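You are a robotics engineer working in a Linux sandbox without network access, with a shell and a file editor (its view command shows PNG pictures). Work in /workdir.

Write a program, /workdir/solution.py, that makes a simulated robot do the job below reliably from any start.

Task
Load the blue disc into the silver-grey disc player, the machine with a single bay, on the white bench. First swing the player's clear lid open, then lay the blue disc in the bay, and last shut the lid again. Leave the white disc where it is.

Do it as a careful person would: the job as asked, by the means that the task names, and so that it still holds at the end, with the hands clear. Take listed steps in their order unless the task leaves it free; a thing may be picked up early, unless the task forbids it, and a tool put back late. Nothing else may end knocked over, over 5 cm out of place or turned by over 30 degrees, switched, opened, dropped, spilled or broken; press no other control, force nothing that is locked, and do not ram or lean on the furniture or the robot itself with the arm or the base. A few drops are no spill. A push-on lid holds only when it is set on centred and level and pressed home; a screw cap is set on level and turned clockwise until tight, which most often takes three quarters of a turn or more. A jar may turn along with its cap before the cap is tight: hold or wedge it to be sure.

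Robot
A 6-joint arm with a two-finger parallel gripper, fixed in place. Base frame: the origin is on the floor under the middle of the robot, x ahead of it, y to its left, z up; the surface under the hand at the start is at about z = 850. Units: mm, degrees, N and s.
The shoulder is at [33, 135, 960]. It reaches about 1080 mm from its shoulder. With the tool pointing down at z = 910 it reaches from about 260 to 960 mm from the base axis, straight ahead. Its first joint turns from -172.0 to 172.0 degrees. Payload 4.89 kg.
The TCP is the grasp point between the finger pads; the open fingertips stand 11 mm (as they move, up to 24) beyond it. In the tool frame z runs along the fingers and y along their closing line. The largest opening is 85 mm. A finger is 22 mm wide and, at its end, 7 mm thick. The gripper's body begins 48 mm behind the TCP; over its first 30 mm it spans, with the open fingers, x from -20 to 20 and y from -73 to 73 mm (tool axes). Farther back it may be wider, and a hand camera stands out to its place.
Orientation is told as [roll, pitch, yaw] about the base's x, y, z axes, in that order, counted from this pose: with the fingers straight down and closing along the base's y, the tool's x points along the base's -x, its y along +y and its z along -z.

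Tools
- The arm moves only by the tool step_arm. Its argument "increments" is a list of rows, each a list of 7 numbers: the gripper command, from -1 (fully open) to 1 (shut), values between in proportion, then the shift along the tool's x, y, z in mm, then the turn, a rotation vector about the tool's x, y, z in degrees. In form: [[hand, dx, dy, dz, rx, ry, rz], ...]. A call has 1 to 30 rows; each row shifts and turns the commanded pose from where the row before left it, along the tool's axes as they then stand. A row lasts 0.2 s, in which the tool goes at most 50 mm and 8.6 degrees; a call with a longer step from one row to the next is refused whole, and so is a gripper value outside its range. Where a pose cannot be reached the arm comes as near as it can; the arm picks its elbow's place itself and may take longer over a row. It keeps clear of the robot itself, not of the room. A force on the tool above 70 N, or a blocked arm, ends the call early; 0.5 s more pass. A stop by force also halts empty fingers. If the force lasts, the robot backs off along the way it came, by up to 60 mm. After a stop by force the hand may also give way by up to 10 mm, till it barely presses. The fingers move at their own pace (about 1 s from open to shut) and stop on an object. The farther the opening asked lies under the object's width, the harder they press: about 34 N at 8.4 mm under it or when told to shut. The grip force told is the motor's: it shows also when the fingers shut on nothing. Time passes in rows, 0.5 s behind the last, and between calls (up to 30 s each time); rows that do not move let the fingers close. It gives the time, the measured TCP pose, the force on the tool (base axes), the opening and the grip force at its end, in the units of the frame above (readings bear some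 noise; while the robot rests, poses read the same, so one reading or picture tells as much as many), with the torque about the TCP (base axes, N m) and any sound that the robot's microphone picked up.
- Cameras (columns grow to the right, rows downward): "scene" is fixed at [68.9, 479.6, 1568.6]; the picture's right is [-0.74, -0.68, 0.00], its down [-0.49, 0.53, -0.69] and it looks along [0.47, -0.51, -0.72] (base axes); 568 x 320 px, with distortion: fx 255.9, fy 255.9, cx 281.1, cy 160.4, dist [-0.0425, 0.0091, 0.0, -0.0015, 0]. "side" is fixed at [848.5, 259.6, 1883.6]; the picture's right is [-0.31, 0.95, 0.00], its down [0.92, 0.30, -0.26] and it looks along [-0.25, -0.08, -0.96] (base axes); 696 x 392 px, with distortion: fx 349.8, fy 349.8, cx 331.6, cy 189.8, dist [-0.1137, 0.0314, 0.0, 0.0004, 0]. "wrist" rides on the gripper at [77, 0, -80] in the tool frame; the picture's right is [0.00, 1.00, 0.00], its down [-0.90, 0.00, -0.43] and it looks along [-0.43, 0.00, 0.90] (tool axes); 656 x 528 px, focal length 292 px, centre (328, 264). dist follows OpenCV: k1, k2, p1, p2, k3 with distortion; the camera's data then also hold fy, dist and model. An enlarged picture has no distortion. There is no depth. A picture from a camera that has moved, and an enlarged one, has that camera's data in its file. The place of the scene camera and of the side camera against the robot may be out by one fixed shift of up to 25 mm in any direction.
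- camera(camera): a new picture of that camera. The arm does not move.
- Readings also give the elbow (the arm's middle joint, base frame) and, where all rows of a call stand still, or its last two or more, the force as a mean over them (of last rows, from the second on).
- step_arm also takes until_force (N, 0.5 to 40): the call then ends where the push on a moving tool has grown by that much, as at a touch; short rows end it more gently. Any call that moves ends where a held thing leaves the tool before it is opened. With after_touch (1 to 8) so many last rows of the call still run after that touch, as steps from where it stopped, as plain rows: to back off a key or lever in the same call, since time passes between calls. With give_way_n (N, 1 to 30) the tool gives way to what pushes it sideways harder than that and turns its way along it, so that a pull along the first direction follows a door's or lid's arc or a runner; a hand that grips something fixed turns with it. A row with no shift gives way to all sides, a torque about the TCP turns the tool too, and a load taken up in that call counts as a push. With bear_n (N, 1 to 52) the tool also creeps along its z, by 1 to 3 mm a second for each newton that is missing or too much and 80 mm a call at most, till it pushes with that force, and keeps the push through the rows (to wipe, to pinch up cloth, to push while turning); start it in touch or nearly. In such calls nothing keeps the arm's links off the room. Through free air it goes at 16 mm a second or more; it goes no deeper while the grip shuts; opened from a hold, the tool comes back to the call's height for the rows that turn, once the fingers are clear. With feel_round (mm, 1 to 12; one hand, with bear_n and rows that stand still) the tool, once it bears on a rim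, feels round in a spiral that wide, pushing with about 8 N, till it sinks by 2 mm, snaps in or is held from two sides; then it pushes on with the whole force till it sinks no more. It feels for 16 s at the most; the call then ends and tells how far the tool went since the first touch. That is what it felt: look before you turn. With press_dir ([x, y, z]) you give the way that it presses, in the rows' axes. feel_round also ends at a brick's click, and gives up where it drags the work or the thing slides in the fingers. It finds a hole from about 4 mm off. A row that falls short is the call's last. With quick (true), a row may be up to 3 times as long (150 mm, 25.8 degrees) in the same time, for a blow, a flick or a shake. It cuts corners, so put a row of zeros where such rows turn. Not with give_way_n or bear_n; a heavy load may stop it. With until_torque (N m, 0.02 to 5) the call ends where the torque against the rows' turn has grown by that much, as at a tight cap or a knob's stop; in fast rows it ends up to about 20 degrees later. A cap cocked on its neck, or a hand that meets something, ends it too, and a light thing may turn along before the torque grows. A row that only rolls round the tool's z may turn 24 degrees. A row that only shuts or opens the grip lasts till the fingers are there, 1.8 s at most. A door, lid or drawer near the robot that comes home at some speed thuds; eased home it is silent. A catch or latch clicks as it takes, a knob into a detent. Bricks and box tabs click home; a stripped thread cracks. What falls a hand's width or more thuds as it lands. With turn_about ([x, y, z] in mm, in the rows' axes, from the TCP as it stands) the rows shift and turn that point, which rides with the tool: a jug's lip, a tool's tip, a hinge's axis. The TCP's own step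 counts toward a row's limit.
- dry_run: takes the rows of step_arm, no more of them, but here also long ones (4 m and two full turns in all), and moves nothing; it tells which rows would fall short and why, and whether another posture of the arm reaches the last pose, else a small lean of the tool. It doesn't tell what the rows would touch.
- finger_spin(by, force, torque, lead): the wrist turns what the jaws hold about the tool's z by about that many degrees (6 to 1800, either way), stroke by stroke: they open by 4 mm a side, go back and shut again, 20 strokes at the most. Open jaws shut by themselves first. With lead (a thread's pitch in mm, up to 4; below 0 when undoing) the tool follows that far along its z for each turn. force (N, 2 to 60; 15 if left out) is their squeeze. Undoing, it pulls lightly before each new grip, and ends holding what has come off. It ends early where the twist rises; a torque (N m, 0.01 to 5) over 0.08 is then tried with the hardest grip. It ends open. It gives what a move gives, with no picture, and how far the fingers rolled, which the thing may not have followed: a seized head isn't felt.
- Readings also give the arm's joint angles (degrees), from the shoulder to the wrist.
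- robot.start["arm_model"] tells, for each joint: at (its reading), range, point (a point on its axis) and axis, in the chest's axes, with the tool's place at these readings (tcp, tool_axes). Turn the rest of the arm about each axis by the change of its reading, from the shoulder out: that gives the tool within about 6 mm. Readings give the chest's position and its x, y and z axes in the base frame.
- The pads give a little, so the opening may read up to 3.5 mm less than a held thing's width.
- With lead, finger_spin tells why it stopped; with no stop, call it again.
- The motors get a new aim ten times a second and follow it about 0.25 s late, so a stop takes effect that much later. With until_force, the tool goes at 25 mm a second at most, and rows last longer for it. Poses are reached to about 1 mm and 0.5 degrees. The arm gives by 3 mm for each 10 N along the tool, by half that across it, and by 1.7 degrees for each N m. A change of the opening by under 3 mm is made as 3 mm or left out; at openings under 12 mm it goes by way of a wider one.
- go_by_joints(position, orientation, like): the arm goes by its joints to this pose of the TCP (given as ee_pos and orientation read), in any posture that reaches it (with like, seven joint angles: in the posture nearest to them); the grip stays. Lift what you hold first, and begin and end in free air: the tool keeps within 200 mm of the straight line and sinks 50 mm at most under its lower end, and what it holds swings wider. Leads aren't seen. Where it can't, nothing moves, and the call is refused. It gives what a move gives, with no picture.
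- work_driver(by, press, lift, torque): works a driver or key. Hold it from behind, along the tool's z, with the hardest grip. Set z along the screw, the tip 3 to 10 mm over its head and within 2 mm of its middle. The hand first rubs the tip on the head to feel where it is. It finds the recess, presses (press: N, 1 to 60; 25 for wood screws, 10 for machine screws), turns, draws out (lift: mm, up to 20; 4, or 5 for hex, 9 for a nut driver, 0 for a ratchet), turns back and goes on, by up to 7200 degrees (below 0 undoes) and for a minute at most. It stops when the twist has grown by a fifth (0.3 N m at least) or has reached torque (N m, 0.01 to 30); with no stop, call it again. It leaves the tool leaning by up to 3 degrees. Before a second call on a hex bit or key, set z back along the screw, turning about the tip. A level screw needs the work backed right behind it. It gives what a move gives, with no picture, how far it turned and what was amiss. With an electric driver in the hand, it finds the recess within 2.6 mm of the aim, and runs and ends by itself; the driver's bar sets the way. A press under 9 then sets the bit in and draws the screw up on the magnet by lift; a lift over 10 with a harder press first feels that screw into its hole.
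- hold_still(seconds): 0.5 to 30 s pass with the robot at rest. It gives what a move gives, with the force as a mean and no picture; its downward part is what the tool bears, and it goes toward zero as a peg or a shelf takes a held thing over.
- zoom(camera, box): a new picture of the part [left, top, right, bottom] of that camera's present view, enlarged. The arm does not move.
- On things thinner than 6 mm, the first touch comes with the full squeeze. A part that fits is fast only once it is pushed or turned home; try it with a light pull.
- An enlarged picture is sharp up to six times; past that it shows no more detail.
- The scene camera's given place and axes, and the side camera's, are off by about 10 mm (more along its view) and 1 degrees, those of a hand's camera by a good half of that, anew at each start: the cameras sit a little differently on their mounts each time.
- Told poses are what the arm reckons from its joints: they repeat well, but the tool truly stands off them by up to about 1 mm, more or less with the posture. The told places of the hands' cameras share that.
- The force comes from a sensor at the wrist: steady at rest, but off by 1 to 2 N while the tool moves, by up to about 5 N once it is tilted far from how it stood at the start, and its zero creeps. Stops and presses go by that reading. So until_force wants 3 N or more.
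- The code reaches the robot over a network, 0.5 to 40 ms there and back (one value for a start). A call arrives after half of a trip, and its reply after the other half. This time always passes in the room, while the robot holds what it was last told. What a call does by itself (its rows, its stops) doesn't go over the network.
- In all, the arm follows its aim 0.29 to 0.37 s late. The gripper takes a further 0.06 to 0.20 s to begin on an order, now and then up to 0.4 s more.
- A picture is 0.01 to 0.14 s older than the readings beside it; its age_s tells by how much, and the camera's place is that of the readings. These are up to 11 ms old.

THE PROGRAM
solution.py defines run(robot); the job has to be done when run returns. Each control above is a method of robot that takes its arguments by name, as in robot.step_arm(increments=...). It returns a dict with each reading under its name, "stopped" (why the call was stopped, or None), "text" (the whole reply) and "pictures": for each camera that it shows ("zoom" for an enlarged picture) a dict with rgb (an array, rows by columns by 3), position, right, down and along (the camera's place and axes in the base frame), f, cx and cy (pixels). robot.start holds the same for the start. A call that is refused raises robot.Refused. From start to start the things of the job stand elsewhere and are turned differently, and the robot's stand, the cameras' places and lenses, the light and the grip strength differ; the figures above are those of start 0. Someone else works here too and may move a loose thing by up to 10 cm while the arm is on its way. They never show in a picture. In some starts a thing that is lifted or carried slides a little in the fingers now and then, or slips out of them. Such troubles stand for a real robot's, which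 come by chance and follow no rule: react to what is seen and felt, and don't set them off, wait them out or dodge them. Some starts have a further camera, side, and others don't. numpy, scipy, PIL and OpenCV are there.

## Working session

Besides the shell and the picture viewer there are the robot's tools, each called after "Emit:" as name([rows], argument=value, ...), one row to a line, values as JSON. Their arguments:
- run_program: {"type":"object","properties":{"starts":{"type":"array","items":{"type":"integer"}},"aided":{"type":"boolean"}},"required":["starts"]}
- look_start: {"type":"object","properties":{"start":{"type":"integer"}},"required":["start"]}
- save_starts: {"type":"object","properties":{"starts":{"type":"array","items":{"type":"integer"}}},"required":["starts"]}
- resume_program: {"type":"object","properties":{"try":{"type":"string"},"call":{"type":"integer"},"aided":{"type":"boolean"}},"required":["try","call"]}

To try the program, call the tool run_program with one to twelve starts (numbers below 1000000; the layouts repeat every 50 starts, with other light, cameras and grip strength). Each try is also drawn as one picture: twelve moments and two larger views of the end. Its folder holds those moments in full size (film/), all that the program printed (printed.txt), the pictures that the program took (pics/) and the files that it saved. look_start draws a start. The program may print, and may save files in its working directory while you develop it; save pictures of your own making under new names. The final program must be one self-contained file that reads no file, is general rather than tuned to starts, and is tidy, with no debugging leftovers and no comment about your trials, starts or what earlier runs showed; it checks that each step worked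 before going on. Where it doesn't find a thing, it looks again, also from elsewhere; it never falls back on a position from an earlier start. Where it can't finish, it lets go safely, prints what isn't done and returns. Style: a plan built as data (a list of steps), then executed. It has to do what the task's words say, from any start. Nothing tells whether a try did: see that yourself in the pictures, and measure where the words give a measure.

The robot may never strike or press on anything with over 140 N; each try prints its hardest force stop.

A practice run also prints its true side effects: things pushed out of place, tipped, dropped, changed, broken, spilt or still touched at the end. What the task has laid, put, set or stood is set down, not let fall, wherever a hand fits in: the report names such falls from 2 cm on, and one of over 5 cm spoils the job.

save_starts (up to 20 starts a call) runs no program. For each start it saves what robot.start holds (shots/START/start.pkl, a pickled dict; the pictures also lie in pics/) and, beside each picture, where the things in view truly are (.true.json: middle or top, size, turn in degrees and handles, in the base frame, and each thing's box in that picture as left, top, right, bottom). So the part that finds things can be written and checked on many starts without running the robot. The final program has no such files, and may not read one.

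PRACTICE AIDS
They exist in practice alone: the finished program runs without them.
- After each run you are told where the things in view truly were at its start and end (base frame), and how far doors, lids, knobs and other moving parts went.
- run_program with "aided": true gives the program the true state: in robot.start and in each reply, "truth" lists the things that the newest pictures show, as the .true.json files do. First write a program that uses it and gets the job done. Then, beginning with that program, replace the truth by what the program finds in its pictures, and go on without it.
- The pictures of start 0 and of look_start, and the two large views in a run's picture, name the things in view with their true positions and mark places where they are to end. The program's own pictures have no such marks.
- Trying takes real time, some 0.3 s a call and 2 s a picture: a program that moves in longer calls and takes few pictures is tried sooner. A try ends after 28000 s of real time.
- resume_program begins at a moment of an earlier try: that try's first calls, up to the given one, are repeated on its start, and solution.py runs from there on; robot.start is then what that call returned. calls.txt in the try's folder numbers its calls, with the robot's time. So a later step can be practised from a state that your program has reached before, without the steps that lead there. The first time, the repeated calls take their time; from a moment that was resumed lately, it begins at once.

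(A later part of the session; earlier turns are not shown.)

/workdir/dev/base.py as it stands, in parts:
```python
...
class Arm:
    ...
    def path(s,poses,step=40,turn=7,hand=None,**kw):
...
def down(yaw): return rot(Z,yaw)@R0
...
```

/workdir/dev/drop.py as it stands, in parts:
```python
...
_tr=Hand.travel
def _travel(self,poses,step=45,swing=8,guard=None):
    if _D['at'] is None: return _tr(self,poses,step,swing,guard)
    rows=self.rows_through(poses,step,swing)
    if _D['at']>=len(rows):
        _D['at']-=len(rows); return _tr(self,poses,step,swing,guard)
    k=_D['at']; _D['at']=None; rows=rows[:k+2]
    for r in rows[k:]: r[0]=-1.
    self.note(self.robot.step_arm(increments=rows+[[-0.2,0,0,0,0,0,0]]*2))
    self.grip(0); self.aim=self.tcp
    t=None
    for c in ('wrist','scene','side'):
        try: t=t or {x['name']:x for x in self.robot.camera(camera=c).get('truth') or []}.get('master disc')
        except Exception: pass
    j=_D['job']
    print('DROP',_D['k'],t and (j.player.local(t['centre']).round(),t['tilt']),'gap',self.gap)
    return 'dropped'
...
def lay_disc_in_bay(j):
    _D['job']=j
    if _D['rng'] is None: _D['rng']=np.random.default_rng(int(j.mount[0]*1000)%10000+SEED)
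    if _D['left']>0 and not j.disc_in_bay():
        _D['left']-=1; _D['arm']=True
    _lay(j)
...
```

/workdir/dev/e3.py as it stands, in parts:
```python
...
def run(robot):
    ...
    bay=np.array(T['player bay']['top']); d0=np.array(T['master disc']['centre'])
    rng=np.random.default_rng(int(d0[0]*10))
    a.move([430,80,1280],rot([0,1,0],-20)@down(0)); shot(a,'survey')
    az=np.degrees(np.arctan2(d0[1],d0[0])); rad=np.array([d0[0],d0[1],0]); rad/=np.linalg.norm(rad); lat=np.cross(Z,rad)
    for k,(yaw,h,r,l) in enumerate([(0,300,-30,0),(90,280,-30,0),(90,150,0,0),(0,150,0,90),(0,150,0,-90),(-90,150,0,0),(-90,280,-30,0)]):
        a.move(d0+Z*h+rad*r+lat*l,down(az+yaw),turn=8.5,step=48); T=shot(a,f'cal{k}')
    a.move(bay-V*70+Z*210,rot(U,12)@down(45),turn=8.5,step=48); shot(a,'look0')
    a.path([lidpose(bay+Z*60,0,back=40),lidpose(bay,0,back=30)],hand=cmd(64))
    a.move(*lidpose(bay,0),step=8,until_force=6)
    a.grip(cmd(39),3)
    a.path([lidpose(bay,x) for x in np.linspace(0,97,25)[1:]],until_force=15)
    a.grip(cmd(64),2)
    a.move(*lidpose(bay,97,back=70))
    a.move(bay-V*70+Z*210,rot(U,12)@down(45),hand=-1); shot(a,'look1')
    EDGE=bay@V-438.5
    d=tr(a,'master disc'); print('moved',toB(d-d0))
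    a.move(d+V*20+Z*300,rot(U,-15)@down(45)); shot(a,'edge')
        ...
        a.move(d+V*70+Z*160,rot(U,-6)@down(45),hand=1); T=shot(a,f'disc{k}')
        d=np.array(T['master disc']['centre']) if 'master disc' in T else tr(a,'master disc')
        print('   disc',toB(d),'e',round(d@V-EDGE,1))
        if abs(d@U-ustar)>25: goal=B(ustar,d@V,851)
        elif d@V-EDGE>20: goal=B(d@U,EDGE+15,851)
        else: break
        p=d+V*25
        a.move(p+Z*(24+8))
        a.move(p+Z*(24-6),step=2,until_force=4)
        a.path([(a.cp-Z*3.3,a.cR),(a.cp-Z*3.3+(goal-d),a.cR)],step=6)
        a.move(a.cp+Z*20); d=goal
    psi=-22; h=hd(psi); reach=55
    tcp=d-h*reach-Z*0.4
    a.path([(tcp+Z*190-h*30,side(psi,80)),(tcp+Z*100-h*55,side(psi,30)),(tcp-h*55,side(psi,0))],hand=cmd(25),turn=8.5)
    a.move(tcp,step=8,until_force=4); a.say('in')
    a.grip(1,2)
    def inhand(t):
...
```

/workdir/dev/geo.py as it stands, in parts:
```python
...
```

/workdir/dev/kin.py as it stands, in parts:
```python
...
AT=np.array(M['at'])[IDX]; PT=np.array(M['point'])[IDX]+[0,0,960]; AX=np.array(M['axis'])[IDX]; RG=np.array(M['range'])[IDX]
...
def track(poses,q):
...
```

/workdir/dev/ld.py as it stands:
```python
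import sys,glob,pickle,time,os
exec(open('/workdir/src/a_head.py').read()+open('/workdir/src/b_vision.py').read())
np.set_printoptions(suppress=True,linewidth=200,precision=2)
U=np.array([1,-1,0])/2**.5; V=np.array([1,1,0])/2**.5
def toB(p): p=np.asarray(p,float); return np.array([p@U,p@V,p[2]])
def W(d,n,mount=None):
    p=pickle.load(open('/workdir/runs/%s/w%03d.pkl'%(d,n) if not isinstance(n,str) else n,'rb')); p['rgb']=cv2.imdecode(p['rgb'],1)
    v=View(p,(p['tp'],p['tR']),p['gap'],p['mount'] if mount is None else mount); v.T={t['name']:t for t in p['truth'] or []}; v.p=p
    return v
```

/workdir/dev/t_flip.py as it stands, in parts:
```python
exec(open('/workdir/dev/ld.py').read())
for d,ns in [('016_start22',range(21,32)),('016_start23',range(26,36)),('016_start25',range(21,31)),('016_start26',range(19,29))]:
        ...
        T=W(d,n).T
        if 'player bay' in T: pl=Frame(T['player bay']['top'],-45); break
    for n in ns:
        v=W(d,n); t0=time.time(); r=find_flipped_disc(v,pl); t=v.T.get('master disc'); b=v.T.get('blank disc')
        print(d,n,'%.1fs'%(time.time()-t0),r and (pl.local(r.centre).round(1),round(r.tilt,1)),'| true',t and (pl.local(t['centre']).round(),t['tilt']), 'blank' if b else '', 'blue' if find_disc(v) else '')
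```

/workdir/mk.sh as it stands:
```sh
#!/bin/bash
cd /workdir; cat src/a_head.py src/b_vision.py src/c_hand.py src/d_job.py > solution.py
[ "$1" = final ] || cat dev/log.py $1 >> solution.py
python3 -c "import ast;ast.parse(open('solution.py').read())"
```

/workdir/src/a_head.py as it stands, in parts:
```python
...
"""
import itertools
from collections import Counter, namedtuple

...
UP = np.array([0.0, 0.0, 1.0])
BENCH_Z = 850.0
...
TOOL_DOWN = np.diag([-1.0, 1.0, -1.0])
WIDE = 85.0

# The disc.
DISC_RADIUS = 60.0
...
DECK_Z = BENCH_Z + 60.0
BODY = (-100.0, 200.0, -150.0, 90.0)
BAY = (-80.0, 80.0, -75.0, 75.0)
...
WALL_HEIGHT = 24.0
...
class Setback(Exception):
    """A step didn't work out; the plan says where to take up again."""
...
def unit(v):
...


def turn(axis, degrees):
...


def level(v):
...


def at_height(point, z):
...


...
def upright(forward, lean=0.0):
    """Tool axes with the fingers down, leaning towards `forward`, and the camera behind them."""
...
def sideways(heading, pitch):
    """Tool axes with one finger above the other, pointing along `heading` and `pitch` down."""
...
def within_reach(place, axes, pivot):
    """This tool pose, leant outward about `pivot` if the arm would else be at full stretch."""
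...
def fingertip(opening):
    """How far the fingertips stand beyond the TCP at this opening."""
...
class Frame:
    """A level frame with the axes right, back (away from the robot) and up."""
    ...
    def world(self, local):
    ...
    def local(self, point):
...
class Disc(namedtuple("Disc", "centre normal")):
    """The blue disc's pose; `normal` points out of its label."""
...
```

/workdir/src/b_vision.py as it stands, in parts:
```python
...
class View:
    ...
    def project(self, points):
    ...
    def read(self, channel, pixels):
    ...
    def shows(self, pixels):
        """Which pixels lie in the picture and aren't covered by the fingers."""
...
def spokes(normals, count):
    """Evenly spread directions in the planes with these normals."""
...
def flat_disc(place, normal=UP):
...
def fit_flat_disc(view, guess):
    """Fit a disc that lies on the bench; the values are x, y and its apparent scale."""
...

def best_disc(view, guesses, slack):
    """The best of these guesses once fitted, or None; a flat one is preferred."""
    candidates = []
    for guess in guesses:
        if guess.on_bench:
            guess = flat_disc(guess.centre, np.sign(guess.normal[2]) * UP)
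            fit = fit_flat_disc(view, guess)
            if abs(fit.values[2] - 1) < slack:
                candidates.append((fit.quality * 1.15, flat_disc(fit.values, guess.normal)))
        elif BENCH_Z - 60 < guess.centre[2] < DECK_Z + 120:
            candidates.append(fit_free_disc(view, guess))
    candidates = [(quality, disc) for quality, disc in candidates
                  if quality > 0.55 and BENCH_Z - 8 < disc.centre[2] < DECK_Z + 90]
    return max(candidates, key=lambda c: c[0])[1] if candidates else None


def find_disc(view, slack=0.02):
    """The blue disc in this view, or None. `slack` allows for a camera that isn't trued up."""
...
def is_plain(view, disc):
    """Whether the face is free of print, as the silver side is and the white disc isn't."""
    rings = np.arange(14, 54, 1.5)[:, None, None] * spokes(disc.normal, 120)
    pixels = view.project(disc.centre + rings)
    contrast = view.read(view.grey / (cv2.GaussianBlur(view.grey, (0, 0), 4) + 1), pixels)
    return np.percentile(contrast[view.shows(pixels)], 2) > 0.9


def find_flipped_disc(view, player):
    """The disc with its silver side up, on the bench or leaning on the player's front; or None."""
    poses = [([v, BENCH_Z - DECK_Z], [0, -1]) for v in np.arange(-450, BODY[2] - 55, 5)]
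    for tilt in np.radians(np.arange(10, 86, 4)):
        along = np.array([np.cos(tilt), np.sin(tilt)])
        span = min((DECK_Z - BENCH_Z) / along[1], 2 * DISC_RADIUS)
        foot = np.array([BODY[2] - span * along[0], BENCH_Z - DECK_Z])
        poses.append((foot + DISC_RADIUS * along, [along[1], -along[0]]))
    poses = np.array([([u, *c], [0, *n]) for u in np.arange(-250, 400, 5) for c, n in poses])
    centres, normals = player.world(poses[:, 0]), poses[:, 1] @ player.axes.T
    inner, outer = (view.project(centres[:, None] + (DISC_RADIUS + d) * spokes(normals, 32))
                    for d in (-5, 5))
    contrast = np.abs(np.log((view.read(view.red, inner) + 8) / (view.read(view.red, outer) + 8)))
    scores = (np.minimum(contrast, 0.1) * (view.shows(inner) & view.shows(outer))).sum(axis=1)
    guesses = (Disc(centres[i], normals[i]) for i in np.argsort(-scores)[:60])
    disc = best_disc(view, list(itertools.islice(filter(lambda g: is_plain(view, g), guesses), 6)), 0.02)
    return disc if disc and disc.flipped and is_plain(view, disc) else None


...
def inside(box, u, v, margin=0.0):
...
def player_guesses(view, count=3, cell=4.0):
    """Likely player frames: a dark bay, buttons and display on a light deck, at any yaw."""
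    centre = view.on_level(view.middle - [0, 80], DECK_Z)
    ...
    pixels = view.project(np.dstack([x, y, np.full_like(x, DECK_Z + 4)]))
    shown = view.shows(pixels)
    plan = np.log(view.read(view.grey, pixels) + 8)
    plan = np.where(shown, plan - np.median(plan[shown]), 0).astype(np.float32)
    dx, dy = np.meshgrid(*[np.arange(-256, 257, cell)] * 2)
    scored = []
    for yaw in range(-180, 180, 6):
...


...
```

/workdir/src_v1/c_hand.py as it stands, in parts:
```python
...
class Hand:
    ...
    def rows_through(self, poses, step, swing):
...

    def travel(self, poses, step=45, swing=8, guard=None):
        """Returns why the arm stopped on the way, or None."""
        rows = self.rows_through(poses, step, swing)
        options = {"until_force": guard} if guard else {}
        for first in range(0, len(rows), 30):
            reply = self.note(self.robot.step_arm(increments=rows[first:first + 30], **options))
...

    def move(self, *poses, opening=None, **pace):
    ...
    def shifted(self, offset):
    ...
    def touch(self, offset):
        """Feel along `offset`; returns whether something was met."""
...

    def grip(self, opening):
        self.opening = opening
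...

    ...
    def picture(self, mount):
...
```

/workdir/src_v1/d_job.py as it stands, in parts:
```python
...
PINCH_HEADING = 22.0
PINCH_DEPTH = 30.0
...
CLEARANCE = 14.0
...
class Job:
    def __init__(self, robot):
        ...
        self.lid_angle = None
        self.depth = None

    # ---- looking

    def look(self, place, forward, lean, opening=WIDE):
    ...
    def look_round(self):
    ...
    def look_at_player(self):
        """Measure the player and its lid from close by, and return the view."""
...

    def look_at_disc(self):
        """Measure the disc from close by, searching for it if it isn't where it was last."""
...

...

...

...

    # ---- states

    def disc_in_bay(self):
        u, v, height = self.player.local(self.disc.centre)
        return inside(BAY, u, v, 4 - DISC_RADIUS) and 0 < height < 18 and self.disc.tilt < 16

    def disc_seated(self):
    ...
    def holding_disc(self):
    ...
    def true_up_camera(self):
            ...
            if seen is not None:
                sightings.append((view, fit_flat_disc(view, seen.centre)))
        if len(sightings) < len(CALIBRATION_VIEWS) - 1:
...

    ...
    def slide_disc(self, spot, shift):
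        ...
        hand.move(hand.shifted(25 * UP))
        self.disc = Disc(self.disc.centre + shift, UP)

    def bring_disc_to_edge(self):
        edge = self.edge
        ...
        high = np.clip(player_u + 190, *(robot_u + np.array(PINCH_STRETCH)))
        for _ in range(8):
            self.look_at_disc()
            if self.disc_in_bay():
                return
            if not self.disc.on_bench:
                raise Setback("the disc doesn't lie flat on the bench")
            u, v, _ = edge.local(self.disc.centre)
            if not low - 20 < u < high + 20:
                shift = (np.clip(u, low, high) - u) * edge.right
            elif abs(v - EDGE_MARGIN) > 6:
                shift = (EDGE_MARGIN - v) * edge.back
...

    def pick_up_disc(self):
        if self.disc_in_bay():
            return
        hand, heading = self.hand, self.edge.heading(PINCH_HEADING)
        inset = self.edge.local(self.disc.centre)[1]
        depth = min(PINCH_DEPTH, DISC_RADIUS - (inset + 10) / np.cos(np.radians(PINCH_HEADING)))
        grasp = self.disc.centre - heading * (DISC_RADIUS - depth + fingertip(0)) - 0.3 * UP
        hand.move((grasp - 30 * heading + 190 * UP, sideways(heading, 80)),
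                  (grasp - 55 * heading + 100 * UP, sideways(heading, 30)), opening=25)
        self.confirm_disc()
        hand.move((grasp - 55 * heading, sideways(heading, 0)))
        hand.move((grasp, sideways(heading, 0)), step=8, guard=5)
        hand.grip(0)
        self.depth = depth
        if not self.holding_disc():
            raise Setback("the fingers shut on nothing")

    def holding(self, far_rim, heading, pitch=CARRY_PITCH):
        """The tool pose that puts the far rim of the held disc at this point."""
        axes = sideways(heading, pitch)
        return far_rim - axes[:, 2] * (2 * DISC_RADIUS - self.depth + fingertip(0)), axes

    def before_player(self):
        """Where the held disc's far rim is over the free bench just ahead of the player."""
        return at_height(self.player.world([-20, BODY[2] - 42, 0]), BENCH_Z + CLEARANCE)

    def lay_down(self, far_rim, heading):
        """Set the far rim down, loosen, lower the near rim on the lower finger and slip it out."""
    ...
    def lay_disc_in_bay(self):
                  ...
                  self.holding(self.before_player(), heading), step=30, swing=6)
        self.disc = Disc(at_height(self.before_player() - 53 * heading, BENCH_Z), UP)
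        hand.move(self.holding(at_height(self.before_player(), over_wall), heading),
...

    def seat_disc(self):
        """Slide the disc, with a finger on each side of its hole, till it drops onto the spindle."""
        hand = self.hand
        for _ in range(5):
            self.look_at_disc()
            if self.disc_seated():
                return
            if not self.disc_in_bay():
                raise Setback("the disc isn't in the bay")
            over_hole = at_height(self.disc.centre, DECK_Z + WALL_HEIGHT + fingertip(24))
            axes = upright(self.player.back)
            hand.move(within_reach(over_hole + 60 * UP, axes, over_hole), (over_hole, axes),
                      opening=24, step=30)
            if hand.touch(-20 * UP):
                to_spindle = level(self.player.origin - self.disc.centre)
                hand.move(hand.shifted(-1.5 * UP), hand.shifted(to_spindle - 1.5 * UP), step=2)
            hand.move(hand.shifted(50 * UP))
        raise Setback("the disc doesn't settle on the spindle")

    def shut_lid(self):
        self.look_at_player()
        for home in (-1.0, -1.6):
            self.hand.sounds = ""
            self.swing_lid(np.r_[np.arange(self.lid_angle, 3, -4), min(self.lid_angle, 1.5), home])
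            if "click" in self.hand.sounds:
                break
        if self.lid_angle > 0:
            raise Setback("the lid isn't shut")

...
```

```bash
cd /workdir && cat > dev/t_flip2.py <<'E'
exec(open('/workdir/dev/ld.py').read())
from multiprocessing import Pool
cv2.setNumThreads(1)
def stat(view,disc):
    rings = np.arange(14, 54, 1.5)[:, None, None] * spokes(disc.normal, 120)
    pixels = view.project(disc.centre + rings); sh=view.shows(pixels)
    contrast = view.read(view.grey / (cv2.GaussianBlur(view.grey, (0, 0), 4) + 1), pixels)
    return (round(float(sh.mean()),2), round(float(np.percentile(contrast[sh], 2)),3)) if sh.mean()>0.4 else None
def job(d):
    d=os.path.basename(d); fs=sorted(glob.glob('/workdir/runs/%s/w*.pkl'%d)); pl=bl=None; out=[]
    for n in range(1,len(fs)+1):
        T=W(d,n).T
        if 'player bay' in T and pl is None: pl=Frame(T['player bay']['top'],-45)
        if 'blank disc' in T and bl is None: bl=np.array(T['blank disc']['centre'])
    st=[];fp=[];fl=[]
    for n in range(9,len(fs)+1):
        v=W(d,n); t=v.T.get('master disc')
        if bl is not None:
            s=stat(v,flat_disc(bl))
            if s: st.append(s)
        try: r=find_flipped_disc(v,pl)
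        except Exception as e: r=None; fp.append((n,repr(e)[:30]))
        if r and not (t and t['tilt']>90 and np.linalg.norm(r.centre-t['centre'])<8): fp.append((n,pl.local(r.centre).round(),round(r.tilt)))
        elif r: fl.append(stat(v,r)[1])
    return d,bl is not None and pl.local(bl).round(),sorted(st,key=lambda s:-s[1])[:3],fp,fl and min(fl)
with Pool(os.cpu_count()) as p:
    for r in p.imap(job,sorted(sum((glob.glob('/workdir/runs/%s_start*'%a) for a in sys.argv[1:]),[]))): print(*r)
E
nproc; python3 dev/t_flip2.py 015 016 017
```

```text
2
015_start10 [-299. -320.  -59.] [(1.0, 0.731)] [] []
015_start11 [-301. -320.  -59.] [(1.0, 0.757)] [] []
015_start12 [-301. -320.  -59.] [(0.52, 0.889), (0.75, 0.887), (1.0, 0.766)] [] []
015_start13 [-300. -321.  -59.] [(0.43, 0.875), (0.4, 0.863), (1.0, 0.704)] [] []
015_start14 [-300. -321.  -59.] [(1.0, 0.575)] [] []
015_start15 [-300. -321.  -59.] [(1.0, 0.765)] [] []
015_start16 [-299. -320.  -59.] [(1.0, 0.785)] [] []
015_start17 [-300. -320.  -59.] [(0.44, 0.839), (0.43, 0.832), (0.49, 0.568)] [] []
015_start18 False [] [] []
015_start19 False [] [] []
015_start20 [-299. -320.  -59.] [(1.0, 0.776)] [] []
015_start21 [-300. -320.  -59.] [(1.0, 0.574)] [] []
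016_start22 [-299. -320.  -59.] [(0.42, 0.9), (1.0, 0.818), (1.0, 0.816)] [] 0.924
016_start23 [-301. -320.  -59.] [(1.0, 0.779), (1.0, 0.775), (0.83, 0.736)] [] 0.952
016_start24 [-300. -321.  -59.] [(1.0, 0.698)] [] []
016_start25 [-300. -321.  -59.] [(0.53, 0.886), (0.5, 0.88), (1.0, 0.757)] [] 0.945
016_start26 [-300. -320.  -59.] [(1.0, 0.76), (1.0, 0.753), (1.0, 0.719)] [] 0.913
016_start27 [-300. -320.  -59.] [(1.0, 0.603)] [] []
017_start28 [-300. -321.  -59.] [(0.43, 0.889), (1.0, 0.716)] [] []
017_start29 [-301. -320.  -59.] [(0.54, 0.879), (0.54, 0.87), (0.79, 0.652)] [] []
017_start30 False [] [] []
017_start31 False [] [] []
017_start32 False [] [] []
017_start33 [-300. -320.  -59.] [(1.0, 0.642)] [] []
017_start34 False [] [] []
017_start35 False [] [] []
017_start36 [-301. -320.  -59.] [(0.54, 0.876), (0.53, 0.866), (0.53, 0.649)] [] []
017_start37 False [] [] []
017_start38 [-300. -320.  -59.] [(0.43, 0.882), (0.43, 0.879), (1.0, 0.736)] [] []
017_start39 [-299. -320.  -59.] [(1.0, 0.728), (0.45, 0.54)] [] []
```

```bash
cd /workdir && cat > dev/t_kin.py <<'E'
import sys; sys.path.insert(0,'/workdir/dev')
from kin import *
np.set_printoptions(suppress=True,precision=0,linewidth=200)
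exec(open('/workdir/src/a_head.py').read())
U=np.array([1,-1,0])/2**.5; V=np.array([1,1,0])/2**.5
for ev in (245,345):
  for u in (330,620):
    c=u*U+(ev+16)*V+851*UP; h=turn(UP,22)@V; g=c-h*54
    q=track([(c+37*V+160*UP,upright(V,2))],AT.copy())[-1][0]; print('u',u,'ev',ev,'view',q)
    for p,pitch in [(g-30*h+190*UP,80),(g-55*h+100*UP,30),(g,0),(g+60*h+110*UP,28),(g+60*h+110*UP,45)]:
        q,e=track([(p,sideways(h,pitch))],q)[-1]; print('   ',pitch,q,round(e))
E
python3 dev/t_kin.py
```

```text
u 330 ev 245 view [-25. -16. 124. 108.  88. -70.]
    80 [-51. -23. 122.  95.  81. -28.] 0
    30 [-75.   2. 124.  73.  57. -68.] 0
    0 [-72.  33. 125.  68.  49. -90.] 0
    28 [-62.  -5. 132.  76.  47. -60.] 0
    45 [-57. -14. 133.  91.  54. -43.] 0
u 620 ev 245 view [-34.  19.  87. 107.  88. -79.]
    80 [-48.  18.  83.  97.  81. -25.] 0
    30 [-62.  38.  75.  65.  48. -59.] 0
    0 [-61.  58.  68.  36.  38. -90.] 0
    28 [-55.  31.  86.  73.  41. -53.] 0
    45 [-51.  26.  90.  90.  51. -37.] 0
u 330 ev 345 view [-12.  -5. 115. 111.  88. -57.]
    80 [-34. -16. 118. 101.  80. -11.] 0
    30 [-61.   1. 127.  81.  47. -57.] 0
    0 [-58.  33. 125.  68.  35. -90.] 0
    28 [-46.  -3. 132.  93.  36. -42.] 0
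    45 [-40.  -8. 132. 108.  47. -23.] 0
u 620 ev 345 view [-25.  25.  79. 104.  88. -70.]
    80 [-39.  22.  79.  98.  80. -16.] 0
    30 [-54.  37.  78.  73.  42. -50.] 0
    0 [-53.  58.  68.  36.  30. -90.] 0
    28 [-46.  32.  86.  82.  35. -42.] 0
    45 [-42.  28.  88.  98.  48. -26.] 0
```

```bash
cd /workdir && python3 - <<'E'
p='src/b_vision.py'; s=open(p).read()
s=s.replace('''    return np.percentile(contrast[view.shows(pixels)], 2) > 0.9
''','''    shown = view.shows(pixels)
    return shown.mean() > 0.8 and np.percentile(contrast[shown], 2) > 0.87
''')
s=s.replace("np.arange(-250, 400, 5)","np.arange(-180, 400, 5)")
s=s.replace('''    guesses = (Disc(centres[i], normals[i]) for i in np.argsort(-scores)[:60])
    disc = best_disc(view, list(itertools.islice(filter(lambda g: is_plain(view, g), guesses), 6)), 0.02)
''','''    guesses = [Disc(centres[i], normals[i]) for i in np.argsort(-scores)[:60]]
    disc = best_disc(view, [guess for guess in guesses if is_plain(view, guess)][:6])
''')
s=s.replace("def best_disc(view, guesses, slack):","def best_disc(view, guesses, slack=0.02):")
open(p,'w').write(s)
p='src/a_head.py'; s=open(p).read()
s=s.replace("import itertools\n","")
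open(p,'w').write(s)

p='src/c_hand.py'; s=open(p).read()
s=s.replace('''    def travel(self, poses, step=45, swing=8, guard=None):
        """Returns why the arm stopped on the way, or None."""
        rows = self.rows_through(poses, step, swing)
        options = {"until_force": guard} if guard else {}
''','''    def travel(self, poses, step=45, swing=8, **options):
        """Returns why the arm stopped on the way, or None."""
        rows = self.rows_through(poses, step, swing)
''')
s=s.replace("guard=4","until_force=4")
s=s.replace('''    def grip(self, opening):''','''    def drag(self, offset):
        """Move by `offset` while bearing down, however far the surface sinks."""
        self.travel([self.shifted(offset)], step=2, bear_n=8)
        self.aim = self.tcp

    def grip(self, opening):''')
open(p,'w').write(s)

p='src/d_job.py'; s=open(p).read()
s=s.replace("guard=","until_force=")
s=s.replace("""        self.depth = None

    # ---- looking""","""        self.depth = None
        self.disc_was_held = False

    # ---- looking""")
a=s.index("    def look_at_disc"); b=s.index("    # ---- states")
s=s[:a]+'''    def spot_disc(self, view):
        disc = find_disc(view)
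        if disc is None and self.disc_was_held:
            return find_flipped_disc(view, self.player)
        return disc

    def look_at_disc(self):
        """Measure the disc from close by, searching for it if it isn't where it was last."""
        def deep_in_player(disc):
            return not disc.on_bench and self.player.local(disc.centre)[1] > -50

        def close_view():
            if deep_in_player(self.disc):
                return self.look_at_player()
            station = self.disc.centre - 40 * self.player.back + 240 * UP
            return self.look(station, self.player.back, 2, opening=0 if self.disc.on_bench else WIDE)

        def wide_views():
            for u in (0, 200, -150):
                yield self.look(self.player.world([u, -340, 380]), self.player.back, 4)
            yield self.look_at_player()
            yield from self.look_round()

        for _ in range(4):
            seen = self.spot_disc(close_view())
            if seen is None:
                seen = next(filter(None, map(self.spot_disc, wide_views())), None)
                if seen is None:
                    break
            elif deep_in_player(seen) == deep_in_player(self.disc):
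                self.disc = seen
                return
            self.disc = seen
        raise Setback("the blue disc isn't to be seen")

    def confirm_disc(self):
        """Check from where the hand is that the disc still lies where it was measured."""
        fit = fit_flat_disc(self.hand.picture(self.mount), self.disc)
        if fit.quality < 0.25 or np.linalg.norm(fit.values[:2] - self.disc.centre[:2]) > 5:
            raise Setback("the disc is no longer where it was")

'''+s[b:]
s=s.replace('''    def disc_in_bay(self):
        u, v, height = self.player.local(self.disc.centre)
        return inside(BAY, u, v, 4 - DISC_RADIUS) and 0 < height < 18 and self.disc.tilt < 16
''','''    def disc_at_bay(self):
        """Whether the disc lies in the bay or across its walls."""
        u, v, height = self.player.local(self.disc.centre)
        return inside(BAY, u, v, DISC_RADIUS - 4) and 0 < height < 35 and self.disc.tilt < 35

    def disc_leans_on_player(self):
        _, v, height = self.player.local(self.disc.centre)
        return BODY[2] - DISC_RADIUS < v < BODY[2] and height < 2 and self.disc.top @ self.player.back < 0
''')
s=s.replace("disc_in_bay()","disc_at_bay()")
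s=s.replace("fit_flat_disc(view, seen.centre)","fit_flat_disc(view, flat_disc(seen.centre))")
s=s.replace('''        self.disc = Disc(self.disc.centre + shift, UP)

''','''        self.disc = flat_disc(self.disc.centre + shift, self.disc.normal)

    def draw_disc_down(self):
        """Bear on a disc that leans on the player and draw it outward, so that it sinks flat."""
        hand, disc = self.hand, self.disc
        outward = unit(level(disc.top))
        uphill = np.cross(disc.top, np.cross(outward, UP))
        spot = disc.centre + uphill * min(20, (DECK_Z - 8 - disc.centre[2]) / uphill[2])
        place, axes = spot + FINGER_WIDTH / 2 * outward + fingertip(0) * UP, upright(-outward)
        hand.move((place + 80 * UP, axes), (place + 18 * UP, axes), opening=0, step=30)
        if hand.touch(-35 * UP):
            hand.drag(58 * outward)
        hand.move(hand.shifted(70 * UP + 20 * outward))

''')
s=s.replace('''            if not self.disc.on_bench:
                raise Setback("the disc doesn't lie flat on the bench")
''','''            if not self.disc.on_bench:
                if not self.disc_leans_on_player():
                    raise Setback("the disc lies where the fingers can't get at it")
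                self.draw_disc_down()
                continue
''').replace("        for _ in range(8):\n            self.look_at_disc()","        for _ in range(10):\n            self.look_at_disc()")
a=s.index("    def pick_up_disc"); b=s.index("    def holding(self")
s=s[:a]+'''    def pick_up_disc(self):
        """Take the disc by its faces where it overhangs, and turn it over if its label is down."""
        if self.disc_at_bay():
            return
        hand, heading = self.hand, self.edge.heading(PINCH_HEADING)
        inset = self.edge.local(self.disc.centre)[1]
        depth = min(PINCH_DEPTH, DISC_RADIUS - (inset + 10) / np.cos(np.radians(PINCH_HEADING)))
        grasp = self.disc.centre - heading * (DISC_RADIUS - depth + fingertip(0)) - 0.3 * UP
        rolls = (0, 90, 180) if self.disc.flipped else (0,)

        def near_grasp(ahead, above, pitch, roll):
            return grasp + ahead * heading + above * UP, sideways(heading, pitch) @ turn(UP, roll)

        hand.move(near_grasp(-30, 190, 80, 0), near_grasp(-55, 100, 30, 0), opening=25)
        self.confirm_disc()
        hand.move(*(near_grasp(-55, 100, 30, roll) for roll in rolls), near_grasp(-55, 0, 0, rolls[-1]))
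        hand.move(near_grasp(0, 0, 0, rolls[-1]), step=8, until_force=5)
        hand.grip(0)
        self.depth, self.disc_was_held = depth, True
        if not self.holding_disc():
            raise Setback("the fingers shut on nothing")
        if self.disc.flipped:
            hand.move(near_grasp(0, CLEARANCE, 0, 180),
                      *(near_grasp(60, 95, 15, roll) for roll in rolls[::-1]), step=30)
            self.disc = flat_disc(self.disc.centre)

'''+s[b:]
s=s.replace("self.disc = Disc(at_height(self.before_player() - 53 * heading, BENCH_Z), UP)","self.disc = flat_disc(self.before_player() - 53 * heading)")
a=s.index("    def seat_disc"); b=s.index("    def shut_lid")
s=s[:a]+'''    def seat_disc(self):
        """Slide the disc, with a finger on each side of its hole, till it drops onto the spindle.

        A disc that lies far across a wall is held level on that wall and eased in by short strokes.
        """
        hand, axes = self.hand, upright(self.player.back)
        for _ in range(12):
            self.look_at_disc()
            if self.disc_seated():
                return
            if not self.disc_at_bay():
                raise Setback("the disc isn't in the bay")
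            spot, stroke = self.disc.centre, level(self.player.origin - self.disc.centre)
            if np.linalg.norm(stroke) > 50:
                u, v, _ = np.abs(self.player.local(spot))
                on_wall = self.player.origin - stroke / max(u / (BAY[1] + 2), v / (BAY[3] + 2))
                stroke = 16 * unit(stroke)
                spot = at_height(on_wall - stroke / 2, DECK_Z + WALL_HEIGHT)
            over_spot = spot + UP * (fingertip(24) + 13)
            hand.move(within_reach(over_spot + 60 * UP, axes, spot), (over_spot, axes),
                      opening=24, step=30)
            if hand.touch(-20 * UP):
                hand.move(hand.shifted(-1.5 * UP), hand.shifted(stroke - 1.5 * UP), step=2)
            hand.move(hand.shifted(50 * UP))
        raise Setback("the disc doesn't settle on the spindle")

'''+s[b:]
open(p,'w').write(s)
p='src/a_head.py'; s=open(p).read()
s=s.replace("WIDE = 85.0\n","WIDE = 85.0\nFINGER_WIDTH = 22.0\n")
open(p,'w').write(s)
p='dev/drop.py'; s=open(p).read()
s=s.replace("def _travel(self,poses,step=45,swing=8,guard=None):","def _travel(self,poses,step=45,swing=8,**o):").replace("_tr(self,poses,step,swing,guard)","_tr(self,poses,step,swing,**o)")
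s=s.replace("not j.disc_in_bay()","not j.disc_at_bay()")
open(p,'w').write(s)
E
cat dev/d1.py | head -3; python3 - <<'E'
exec(open('/workdir/dev/ld.py').read())
top=unit([0,-0.6,0.8]); o=unit(level(top)); print(np.cross(top,np.cross(o,UP)))
E
```

```text
SEED=0; KRANGE=(0,10)

# ================= dev: deliberate drops to exercise the recovery
[-0.  -0.8 -0.6]
```

```bash
cd /workdir && sed -i 's/uphill = np.cross(disc.top, np.cross(outward, UP))/uphill = np.cross(disc.top, np.cross(UP, outward))/' src/d_job.py && cat > mkd.sh <<'E'
#!/bin/bash
cd /workdir; (echo "SEED=$1; KRANGE=($2,$3); DROPS=${4:-4}"; cat dev/drop.py) > dev/d1.py; ./mk.sh dev/d1.py
E
chmod +x mkd.sh; ./mkd.sh 0 3 8
```

```text
(no output)
```

Emit:
run_program(starts=[22,23,25,26], aided=true)

```text
start 22: the program ran to its end; ended at 441 s after 275 calls; force stops 0; side effects: none; picture: runs/020_start22/film.png
truly, at the start (base frame, mm): player lid middle [764.0, 269.0, 936.0], turned to -0.0 degrees (shut 0.0, open 100.0); master disc middle [503.0, 118.0, 851.0], turned -168.0 degrees; player bay top [767.0, 273.0, 910.0], turned -45.0 degrees
truly, at the end (base frame, mm): player lid middle [764.0, 270.0, 936.0], turned to -0.0 degrees (shut 0.0, open 100.0); master disc middle [767.0, 272.0, 919.0], turned 101.0 degrees; player bay top [767.0, 273.0, 910.0], turned -45.0 degrees; player skip button middle [681.0, 186.0, 913.0], slid to -0.0 (shut 0.0, open 3.0); player stop button middle [716.0, 151.0, 913.0], slid to -0.0 (shut 0.0, open 3.0); player play button middle [646.0, 222.0, 913.0], slid to -0.0 (shut 0.0, open 3.0); disc player middle [781.0, 216.0, 891.0], turned -45.0 degrees; player power switch middle [872.0, 175.0, 916.0], slid to 0.0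 (shut 0.0, open 14.0); player mains cord middle [910.0, 321.0, 876.0]; copier start button middle [484.0, 371.0, 928.0], slid to -0.0 (shut 0.0, open 3.0); disc copy lid middle [562.0, 474.0, 951.0], turned to -0.0 degrees (shut 0.0, open 100.0); player mains plug middle [997.0, 326.0, 905.0], turned -45.0 degrees
truly, parts that move: player lid turns from 0 (shut) to 100 (open) degrees: -0 at the start, -0 to 96.2 on the way, -0 at the end; player play button slides from 0 (shut) to 3 (open) mm: -0 at the start, -0 to -0 on the way, -0 at the end; player skip button slides from 0 (shut) to 3 (open) mm: -0 at the start, -0 to -0 on the way, -0 at the end; player stop button slides from 0 (shut) to 3 (open) mm: -0 at the start, -0 to -0 on the way, -0 at the end; copier start button slides from 0 (shut) to 3 (open) mm: -0 at the start, -0 to -0 on the way, -0 at the end; disc copy lid turns from 0 (shut) to 100 (open) degrees: -0 at the start, -0 to -0 on the way, -0 at the end; store bench second drawer slides from 0 (shut) to 360 (open) mm: 0 at the start, 0 to 0 on the way, 0 at the end; player power switch slides from 0 (shut) to 14 (open) mm: 0 at the start, 0 to 0 on the way, 0 at the end
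DROP 6 (array([ -20., -124.,   70.]), 28) gap 1.3
Could not lay the disc in the bay: dropped
   t 121.6 tcp [  40. -115.   91.]
DROP 3 (array([ -29., -217.,  -59.]), 180) gap 0.0
Could not lay the disc in the bay: dropped
   t 188.9 tcp [  49. -203.   91.]
DROP 5 (array([ 122., -200.,  -29.]), 31) gap 0.0
Could not lay the disc in the bay: dropped
   t 257.9 tcp [  41. -145.   91.]
w36 disc [ 121.6 -199.4  -28.5] tilt 30.9 err [0.3 0.9 0.5]
DROP 7 (array([-12., -52.,  60.]), 28) gap 1.3
Could not lay the disc in the bay: dropped
   t 330.0 tcp [ 38. -87.  92.]
The blue disc is in the player and the lid is shut.

start 23: the program ran to its end; ended at 657 s after 361 calls; force stops 0; side effects: none; picture: runs/020_start23/film.png
truly, at the start (base frame, mm): player lid middle [835.0, 199.0, 936.0], turned to -0.0 degrees (shut 0.0, open 100.0); master disc middle [641.0, -82.0, 851.0], turned -167.0 degrees; player bay top [838.0, 202.0, 910.0], turned -45.0 degrees; copier power switch middle [392.0, 459.0, 931.0], slid to 0.0 (shut 0.0, open 14.0); copier start button middle [555.0, 301.0, 928.0], slid to -0.0 (shut 0.0, open 3.0); disc master lid middle [502.0, 535.0, 951.0], turned to -0.0 degrees (shut 0.0, open 100.0); blank disc middle [399.0, 188.0, 851.0], turned -45.0 degrees
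truly, at the end (base frame, mm): player lid middle [835.0, 199.0, 936.0], turned to -0.0 degrees (shut 0.0, open 100.0); master disc middle [839.0, 202.0, 919.0], turned -116.0 degrees; player bay top [838.0, 202.0, 910.0], turned -45.0 degrees; player skip button middle [752.0, 116.0, 913.0], slid to -0.0 (shut 0.0, open 3.0); player stop button middle [787.0, 81.0, 913.0], slid to -0.0 (shut 0.0, open 3.0); player play button middle [716.0, 152.0, 913.0], slid to -0.0 (shut 0.0, open 3.0); disc player middle [852.0, 146.0, 891.0], turned -45.0 degrees; player power switch middle [943.0, 105.0, 916.0], slid to 0.0 (shut 0.0, open 14.0); player mains cord middle [981.0, 250.0, 876.0]; copier start button middle [555.0, 301.0, 928.0], slid to -0.0 (shut 0.0, open 3.0); disc copy lid middle [633.0, 403.0, 951.0], turned to -0.0 degrees (shut 0.0, open 100.0); player mains plug middle [1068.0, 255.0, 905.0], turned -45.0 degrees
truly, parts that move: player lid turns from 0 (shut) to 100 (open) degrees: -0 at the start, -0 to 97 on the way, -0 at the end; copier power switch slides from 0 (shut) to 14 (open) mm: 0 at the start, 0 to 0 on the way, 0 at the end; copier start button slides from 0 (shut) to 3 (open) mm: -0 at the start, -0 to -0 on the way, -0 at the end; disc master lid turns from 0 (shut) to 100 (open) degrees: -0 at the start, -0 to -0 on the way, -0 at the end; player stop button slides from 0 (shut) to 3 (open) mm: -0 at the start, -0 to -0 on the way, -0 at the end; player skip button slides from 0 (shut) to 3 (open) mm: -0 at the start, -0 to -0 on the way, -0 at the end; player play button slides from 0 (shut) to 3 (open) mm: -0 at the start, -0 to -0 on the way, -0 at the end; player power switch slides from 0 (shut) to 14 (open) mm: 0 at the start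, 0 to 0 on the way, 0 at the end
DROP 7 (array([ -6., -50.,  62.]), 28) gap 1.1
Could not lay the disc in the bay: dropped
   t 107.4 tcp [ 36. -86.  92.]
DROP 3 (array([  20., -185.,  -24.]), 144) gap 0.0
Could not lay the disc in the bay: dropped
   t 175.8 tcp [  50. -204.   93.]
w27 disc [  20.5 -185.6  -23.9] tilt 36.0 err [ 0.6 -0.4  0.1]
w28 disc [  20.3 -185.5  -24.1] tilt 35.7 err [-0.2  0.4 -0.1]
w29 disc [  21.6 -189.1  -25.5] tilt 34.3 err [0.3 0.3 0.5]
w30 disc [  22.1 -189.9  -25.5] tilt 34.1 err [0.1 0.2 0.5]
w31 disc [  22.1 -191.   -25.8] tilt 33.7 err [0.1 0.5 0.2]
w32 disc [  22.5 -194.7  -27. ] tilt 32.3 err [-0.2  0.4  0. ]
w33 disc [  23.  -199.7  -28.6] tilt 30.7 err [ 0.3 -0.4  0.4]
w34 disc [  23.4 -200.4  -28.8] tilt 30.3 err [0.7 0.3 0.2]
Could not slide the disc over the edge: the disc doesn't follow the fingers
   t 332.4 tcp [  31. -400.  -14.]
DROP 3 (array([  15., -189.,  -26.]), 145) gap 0.0
Could not lay the disc in the bay: dropped
   t 373.2 tcp [  48. -202.   90.]
w43 disc [  15.3 -188.7  -25.1] tilt 34.3 err [ 0.5 -0.1  0.9]
w44 disc [  15.  -189.2  -25.5] tilt 34.2 err [-0.6 -0.   0.5]
w45 disc [  15.2 -189.8  -25.6] tilt 34.0 err [0.4 0.1 0.4]
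w46 disc [  15.1 -193.7  -27. ] tilt 32.5 err [ 0.3  0.5 -0. ]
w47 disc [  15.1 -195.5  -27.3] tilt 32.2 err [0.3 0.1 0.7]
w48 disc [  15.5 -198.6  -28.2] tilt 31.1 err [ 0.7 -0.1 -0.2]
w49 disc [  15.5 -200.   -28.5] tilt 30.6 err [ 0.7 -0.1  0.5]
DROP 4 (array([  24., -253.,  -59.]), 180) gap 0.0
Could not lay the disc in the bay: dropped
   t 550.1 tcp [  46. -174.   91.]
The blue disc is in the player and the lid is shut.

start 25: the program ran to its end; ended at 431 s after 277 calls; force stops 0; side effects: none; picture: runs/020_start25/film.png
truly, at the start (base frame, mm): player lid middle [835.0, 270.0, 936.0], turned to -0.0 degrees (shut 0.0, open 100.0); master disc middle [523.0, 173.0, 851.0], turned -164.0 degrees; player bay top [838.0, 273.0, 910.0], turned -45.0 degrees; copier power switch middle [392.0, 530.0, 931.0], slid to 0.0 (shut 0.0, open 14.0); desk fan vanes middle [221.0, 812.0, 1115.0], turned to 0.0 degrees (shut 0.0, open 180.0); disc master lid middle [502.0, 605.0, 951.0], turned to -0.0 degrees (shut 0.0, open 100.0); copier start button middle [555.0, 371.0, 928.0], slid to -0.0 (shut 0.0, open 3.0)
truly, at the end (base frame, mm): player lid middle [835.0, 270.0, 936.0], turned to -0.0 degrees (shut 0.0, open 100.0); master disc middle [838.0, 272.0, 919.0], turned -60.0 degrees; player bay top [838.0, 273.0, 910.0], turned -45.0 degrees; player skip button middle [752.0, 186.0, 913.0], slid to -0.0 (shut 0.0, open 3.0); player stop button middle [787.0, 151.0, 913.0], slid to -0.0 (shut 0.0, open 3.0); player play button middle [716.0, 222.0, 913.0], slid to -0.0 (shut 0.0, open 3.0); disc player middle [852.0, 216.0, 891.0], turned -45.0 degrees; player power switch middle [943.0, 175.0, 916.0], slid to 0.0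 (shut 0.0, open 14.0); player mains cord middle [981.0, 321.0, 876.0]; copier start button middle [555.0, 371.0, 928.0], slid to -0.0 (shut 0.0, open 3.0); disc copy lid middle [633.0, 474.0, 951.0], turned to -0.0 degrees (shut 0.0, open 100.0); player mains plug middle [1068.0, 326.0, 905.0], turned -45.0 degrees
truly, parts that move: player lid turns from 0 (shut) to 100 (open) degrees: -0 at the start, -0 to 95.9 on the way, -0 at the end; copier power switch slides from 0 (shut) to 14 (open) mm: 0 at the start, 0 to 0 on the way, 0 at the end; desk fan vanes turns from 0 (shut) to 180 (open) degrees: 0 at the start, 0 to 0 on the way, 0 at the end; disc master lid turns from 0 (shut) to 100 (open) degrees: -0 at the start, -0 to -0 on the way, -0 at the end; copier start button slides from 0 (shut) to 3 (open) mm: -0 at the start, -0 to -0 on the way, -0 at the end; player play button slides from 0 (shut) to 3 (open) mm: -0 at the start, -0 to -0 on the way, -0 at the end; player skip button slides from 0 (shut) to 3 (open) mm: -0 at the start, -0 to -0 on the way, -0 at the end; player stop button slides from 0 (shut) to 3 (open) mm: -0 at the start, -0 to -0 on the way, -0 at the end
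DROP 4 (array([  50., -289.,  -59.]), 180) gap 0.0
Could not lay the disc in the bay: dropped
   t 119.4 tcp [  45. -173.   91.]
DROP 7 (array([ -8., -52.,  61.]), 28) gap 1.3
Could not lay the disc in the bay: dropped
   t 183.6 tcp [ 38. -88.  92.]
DROP 5 (array([  -8., -126.,   65.]), 28) gap 1.3
Could not lay the disc in the bay: dropped
   t 250.7 tcp [  43. -146.   93.]
DROP 7 (array([-10., -53.,  60.]), 28) gap 1.3
Could not lay the disc in the bay: dropped
   t 320.0 tcp [ 38. -87.  92.]
The blue disc is in the player and the lid is shut.

start 26: the program ran to its end; ended at 404 s after 250 calls; force stops 0; side effects: none; picture: runs/020_start26/film.png
truly, at the start (base frame, mm): player lid middle [799.0, 234.0, 936.0], turned to -0.0 degrees (shut 0.0, open 100.0); master disc middle [733.0, -59.0, 851.0], turned -144.0 degrees; player bay top [802.0, 237.0, 910.0], turned -45.0 degrees; copier power switch middle [357.0, 494.0, 931.0], slid to 0.0 (shut 0.0, open 14.0)
truly, at the end (base frame, mm): player lid middle [799.0, 234.0, 936.0], turned to -0.0 degrees (shut 0.0, open 100.0); master disc middle [802.0, 238.0, 919.0], turned 43.0 degrees; player bay top [803.0, 237.0, 910.0], turned -45.0 degrees; player skip button middle [716.0, 151.0, 913.0], slid to -0.0 (shut 0.0, open 3.0); player stop button middle [752.0, 116.0, 913.0], slid to -0.0 (shut 0.0, open 3.0); player play button middle [681.0, 186.0, 913.0], slid to -0.0 (shut 0.0, open 3.0); disc player middle [817.0, 181.0, 891.0], turned -45.0 degrees; player power switch middle [907.0, 140.0, 916.0], slid to -0.0 (shut 0.0, open 14.0); player mains cord middle [946.0, 286.0, 876.0]; copier start button middle [520.0, 336.0, 928.0], slid to -0.0 (shut 0.0, open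 3.0); disc copy lid middle [598.0, 438.0, 951.0], turned to -0.0 degrees (shut 0.0, open 100.0); player mains plug middle [1033.0, 291.0, 905.0], turned -45.0 degrees
truly, parts that move: player lid turns from 0 (shut) to 100 (open) degrees: -0 at the start, -0 to 94.8 on the way, -0 at the end; copier power switch slides from 0 (shut) to 14 (open) mm: 0 at the start, 0 to 0 on the way, 0 at the end; player stop button slides from 0 (shut) to 3 (open) mm: -0 at the start, -0 to -0 on the way, -0 at the end; player skip button slides from 0 (shut) to 3 (open) mm: -0 at the start, -0 to -0 on the way, -0 at the end; player play button slides from 0 (shut) to 3 (open) mm: -0 at the start, -0 to -0 on the way, -0 at the end; player power switch slides from 0 (shut) to 14 (open) mm: 0 at the start, 0 to 0 on the way, -0 at the end; store bench second drawer slides from 0 (shut) to 360 (open) mm: 0 at the start, 0 to 0 on the way, 0 at the end; copier start button slides from 0 (shut) to 3 (open) mm: -0 at the start, -0 to -0 on the way, -0 at the end
DROP 5 (array([  44., -252.,  -59.]), 180) gap 0.0
Could not lay the disc in the bay: dropped
   t 112.7 tcp [  44. -145.   92.]
DROP 4 (array([ -43., -243.,  -59.]), 180) gap 0.0
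Could not lay the disc in the bay: dropped
   t 177.1 tcp [  46. -172.   91.]
DROP 6 (array([ -19., -122.,   71.]), 28) gap 1.2
Could not lay the disc in the bay: dropped
   t 244.9 tcp [  40. -116.   91.]
DROP 4 (array([  74., -230.,  -59.]), 0) gap 0.0
Could not lay the disc in the bay: dropped
   t 310.7 tcp [  47. -173.   91.]
The blue disc is in the player and the lid is shut.
```

```bash
cd /workdir && python3 - <<'E'
p='src/d_job.py'; s=open(p).read()
s=s.replace("min(20, (DECK_Z - 8 - disc.centre[2]) / uphill[2])","min(52, (DECK_Z - disc.centre[2]) / uphill[2])")
open(p,'w').write(s)
E
cat > dev/res.py <<'E'

# ================= dev: resume with injected state
def run(robot):
    job=Job(robot); job.mount=np.array(MOUNT); job.player=Frame(PLAYER,-45); job.edge=Frame(at_height(job.player.world([0,-440,0]),BENCH_Z),-45)
    job.disc=flat_disc(job.player.world([20,-228,0])); job.disc_was_held=True
    job.hand.opening=job.hand.gap
    try: BODY_(job)
    finally: print('\n'.join(_LOG))
E
cat > mkr.sh <<'E'
#!/bin/bash
# mkr.sh run n 'body'
cd /workdir; python3 - "$1" "$2" "$3" > dev/d2.py <<'P'
import sys
exec(open('/workdir/dev/ld.py').read())
d=sys.argv[1]; m=W(d,int(sys.argv[2])).p['mount']
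for n in range(9,30):
    T=W(d,n).T
    if 'player bay' in T: break
print('MOUNT=',list(map(float,m)),';PLAYER=',list(map(float,T['player bay']['top'])))
print('def BODY_(job):\n    '+sys.argv[3])
print(open('/workdir/dev/res.py').read())
P
./mk.sh dev/d2.py
E
chmod +x mkr.sh; ./mkr.sh 020_start23 27 'job.bring_disc_to_edge()'; awk '$2>174 && $2<190' runs/020_start23/calls.txt | head
```

```text
117 175.8 s step_arm
118 175.8 s camera
119 178.3 s step_arm
120 180.4 s step_arm
121 181.2 s step_arm
122 181.3 s camera
123 182.8 s step_arm
124 183.7 s step_arm
125 183.7 s camera
126 185.9 s step_arm
```

Emit:
resume_program(try="020_start23", call=122, aided=true)

```text
start 23: the program ran to its end; ended at 318 s after 71 calls; force stops 0; side effects: none; picture: runs/021_start23/film.png
truly, at the start (base frame, mm): player lid middle [835.0, 199.0, 936.0], turned to -0.0 degrees (shut 0.0, open 100.0); master disc middle [641.0, -82.0, 851.0], turned -167.0 degrees; player bay top [838.0, 202.0, 910.0], turned -45.0 degrees; copier power switch middle [392.0, 459.0, 931.0], slid to 0.0 (shut 0.0, open 14.0); copier start button middle [555.0, 301.0, 928.0], slid to -0.0 (shut 0.0, open 3.0); disc master lid middle [502.0, 535.0, 951.0], turned to -0.0 degrees (shut 0.0, open 100.0); blank disc middle [399.0, 188.0, 851.0], turned -45.0 degrees
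truly, at the end (base frame, mm): player lid middle [901.0, 265.0, 1019.0], turned to 95.8 degrees (shut 0.0, open 100.0); master disc middle [563.0, -118.0, 851.0], turned 64.0 degrees; player bay top [838.0, 202.0, 910.0], turned -45.0 degrees; player stop button middle [787.0, 80.0, 913.0], slid to -0.0 (shut 0.0, open 3.0); player skip button middle [752.0, 116.0, 913.0], slid to -0.0 (shut 0.0, open 3.0); player play button middle [716.0, 151.0, 913.0], slid to -0.0 (shut 0.0, open 3.0); store bench second drawer middle [594.0, 71.0, 727.0], slid to 0.0 (shut 0.0, open 360.0); blank disc middle [399.0, 188.0, 851.0], turned -45.0 degrees; disc player middle [852.0, 145.0, 891.0], turned -45.0 degrees; copier start button middle [555.0, 301.0, 928.0], slid to -0.0 (shut 0.0, open 3.0); player power switch middle [943.0, 104.0, 916.0], slid to 0.0 (shut 0.0, open 14.0); sponge middle [909.0, -321.0, 866.0]
truly, parts that move: player lid turns from 0 (shut) to 100 (open) degrees: -0 at the start, -0 to 95.8 on the way, 95.8 at the end; copier power switch slides from 0 (shut) to 14 (open) mm: 0 at the start, 0 to 0 on the way, 0 at the end; copier start button slides from 0 (shut) to 3 (open) mm: -0 at the start, -0 to -0 on the way, -0 at the end; disc master lid turns from 0 (shut) to 100 (open) degrees: -0 at the start, -0 to -0 on the way, -0 at the end; player stop button slides from 0 (shut) to 3 (open) mm: -0 at the start, -0 to -0 on the way, -0 at the end; player skip button slides from 0 (shut) to 3 (open) mm: -0 at the start, -0 to -0 on the way, -0 at the end; player play button slides from 0 (shut) to 3 (open) mm: -0 at the start, -0 to -0 on the way, -0 at the end; player power switch slides from 0 (shut) to 14 (open) mm: 0 at the start, 0 to 0 on the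 way, 0 at the end
w1 disc [  21.2 -184.9  -23.9] tilt 36.0 err [ 0.7 -0.3  0.1]
w2 disc [  20.9 -185.1  -24.3] tilt 35.6 err [-0.4  0.1 -0.3]
w3 disc [  21.8 -188.6  -25.5] tilt 34.2 err [-0.1  0.2  0.5]
w4 disc [  21.9 -188.9  -25.6] tilt 34.2 err [-0.  -0.1  0.4]
w5 disc [  23. -194.  -27.] tilt 32.4 err [ 0.3 -0.2 -0. ]
w6 disc [  23.4 -196.6  -27.8] tilt 31.4 err [0.1 0.7 0.2]
w7 disc [  24.2 -199.2  -28.3] tilt 30.8 err [0.1 0.2 0.7]
w1 disc [  21.2 -184.9  -23.9] tilt 36.0 err [ 0.7 -0.3  0.1]
w2 disc [  20.9 -185.1  -24.3] tilt 35.6 err [-0.4  0.1 -0.3]
w3 disc [  21.8 -188.6  -25.5] tilt 34.2 err [-0.1  0.2  0.5]
w4 disc [  21.9 -188.9  -25.6] tilt 34.2 err [-0.  -0.1  0.4]
w5 disc [  23. -194.  -27.] tilt 32.4 err [ 0.3 -0.2 -0. ]
w6 disc [  23.4 -196.6  -27.8] tilt 31.4 err [0.1 0.7 0.2]
w7 disc [  24.2 -199.2  -28.3] tilt 30.8 err [0.1 0.2 0.7]
w8 disc [  24.6 -210.8  -58.8] tilt 0.0 err [-0.1  0.6  0.2]
w10 disc [  31.8 -389.5  -58.8] tilt 0.0 err [-0.   0.2  0.2]
w12 disc [  32.6 -420.7  -58.8] tilt 0.0 err [0.8 0.  0.2]
```

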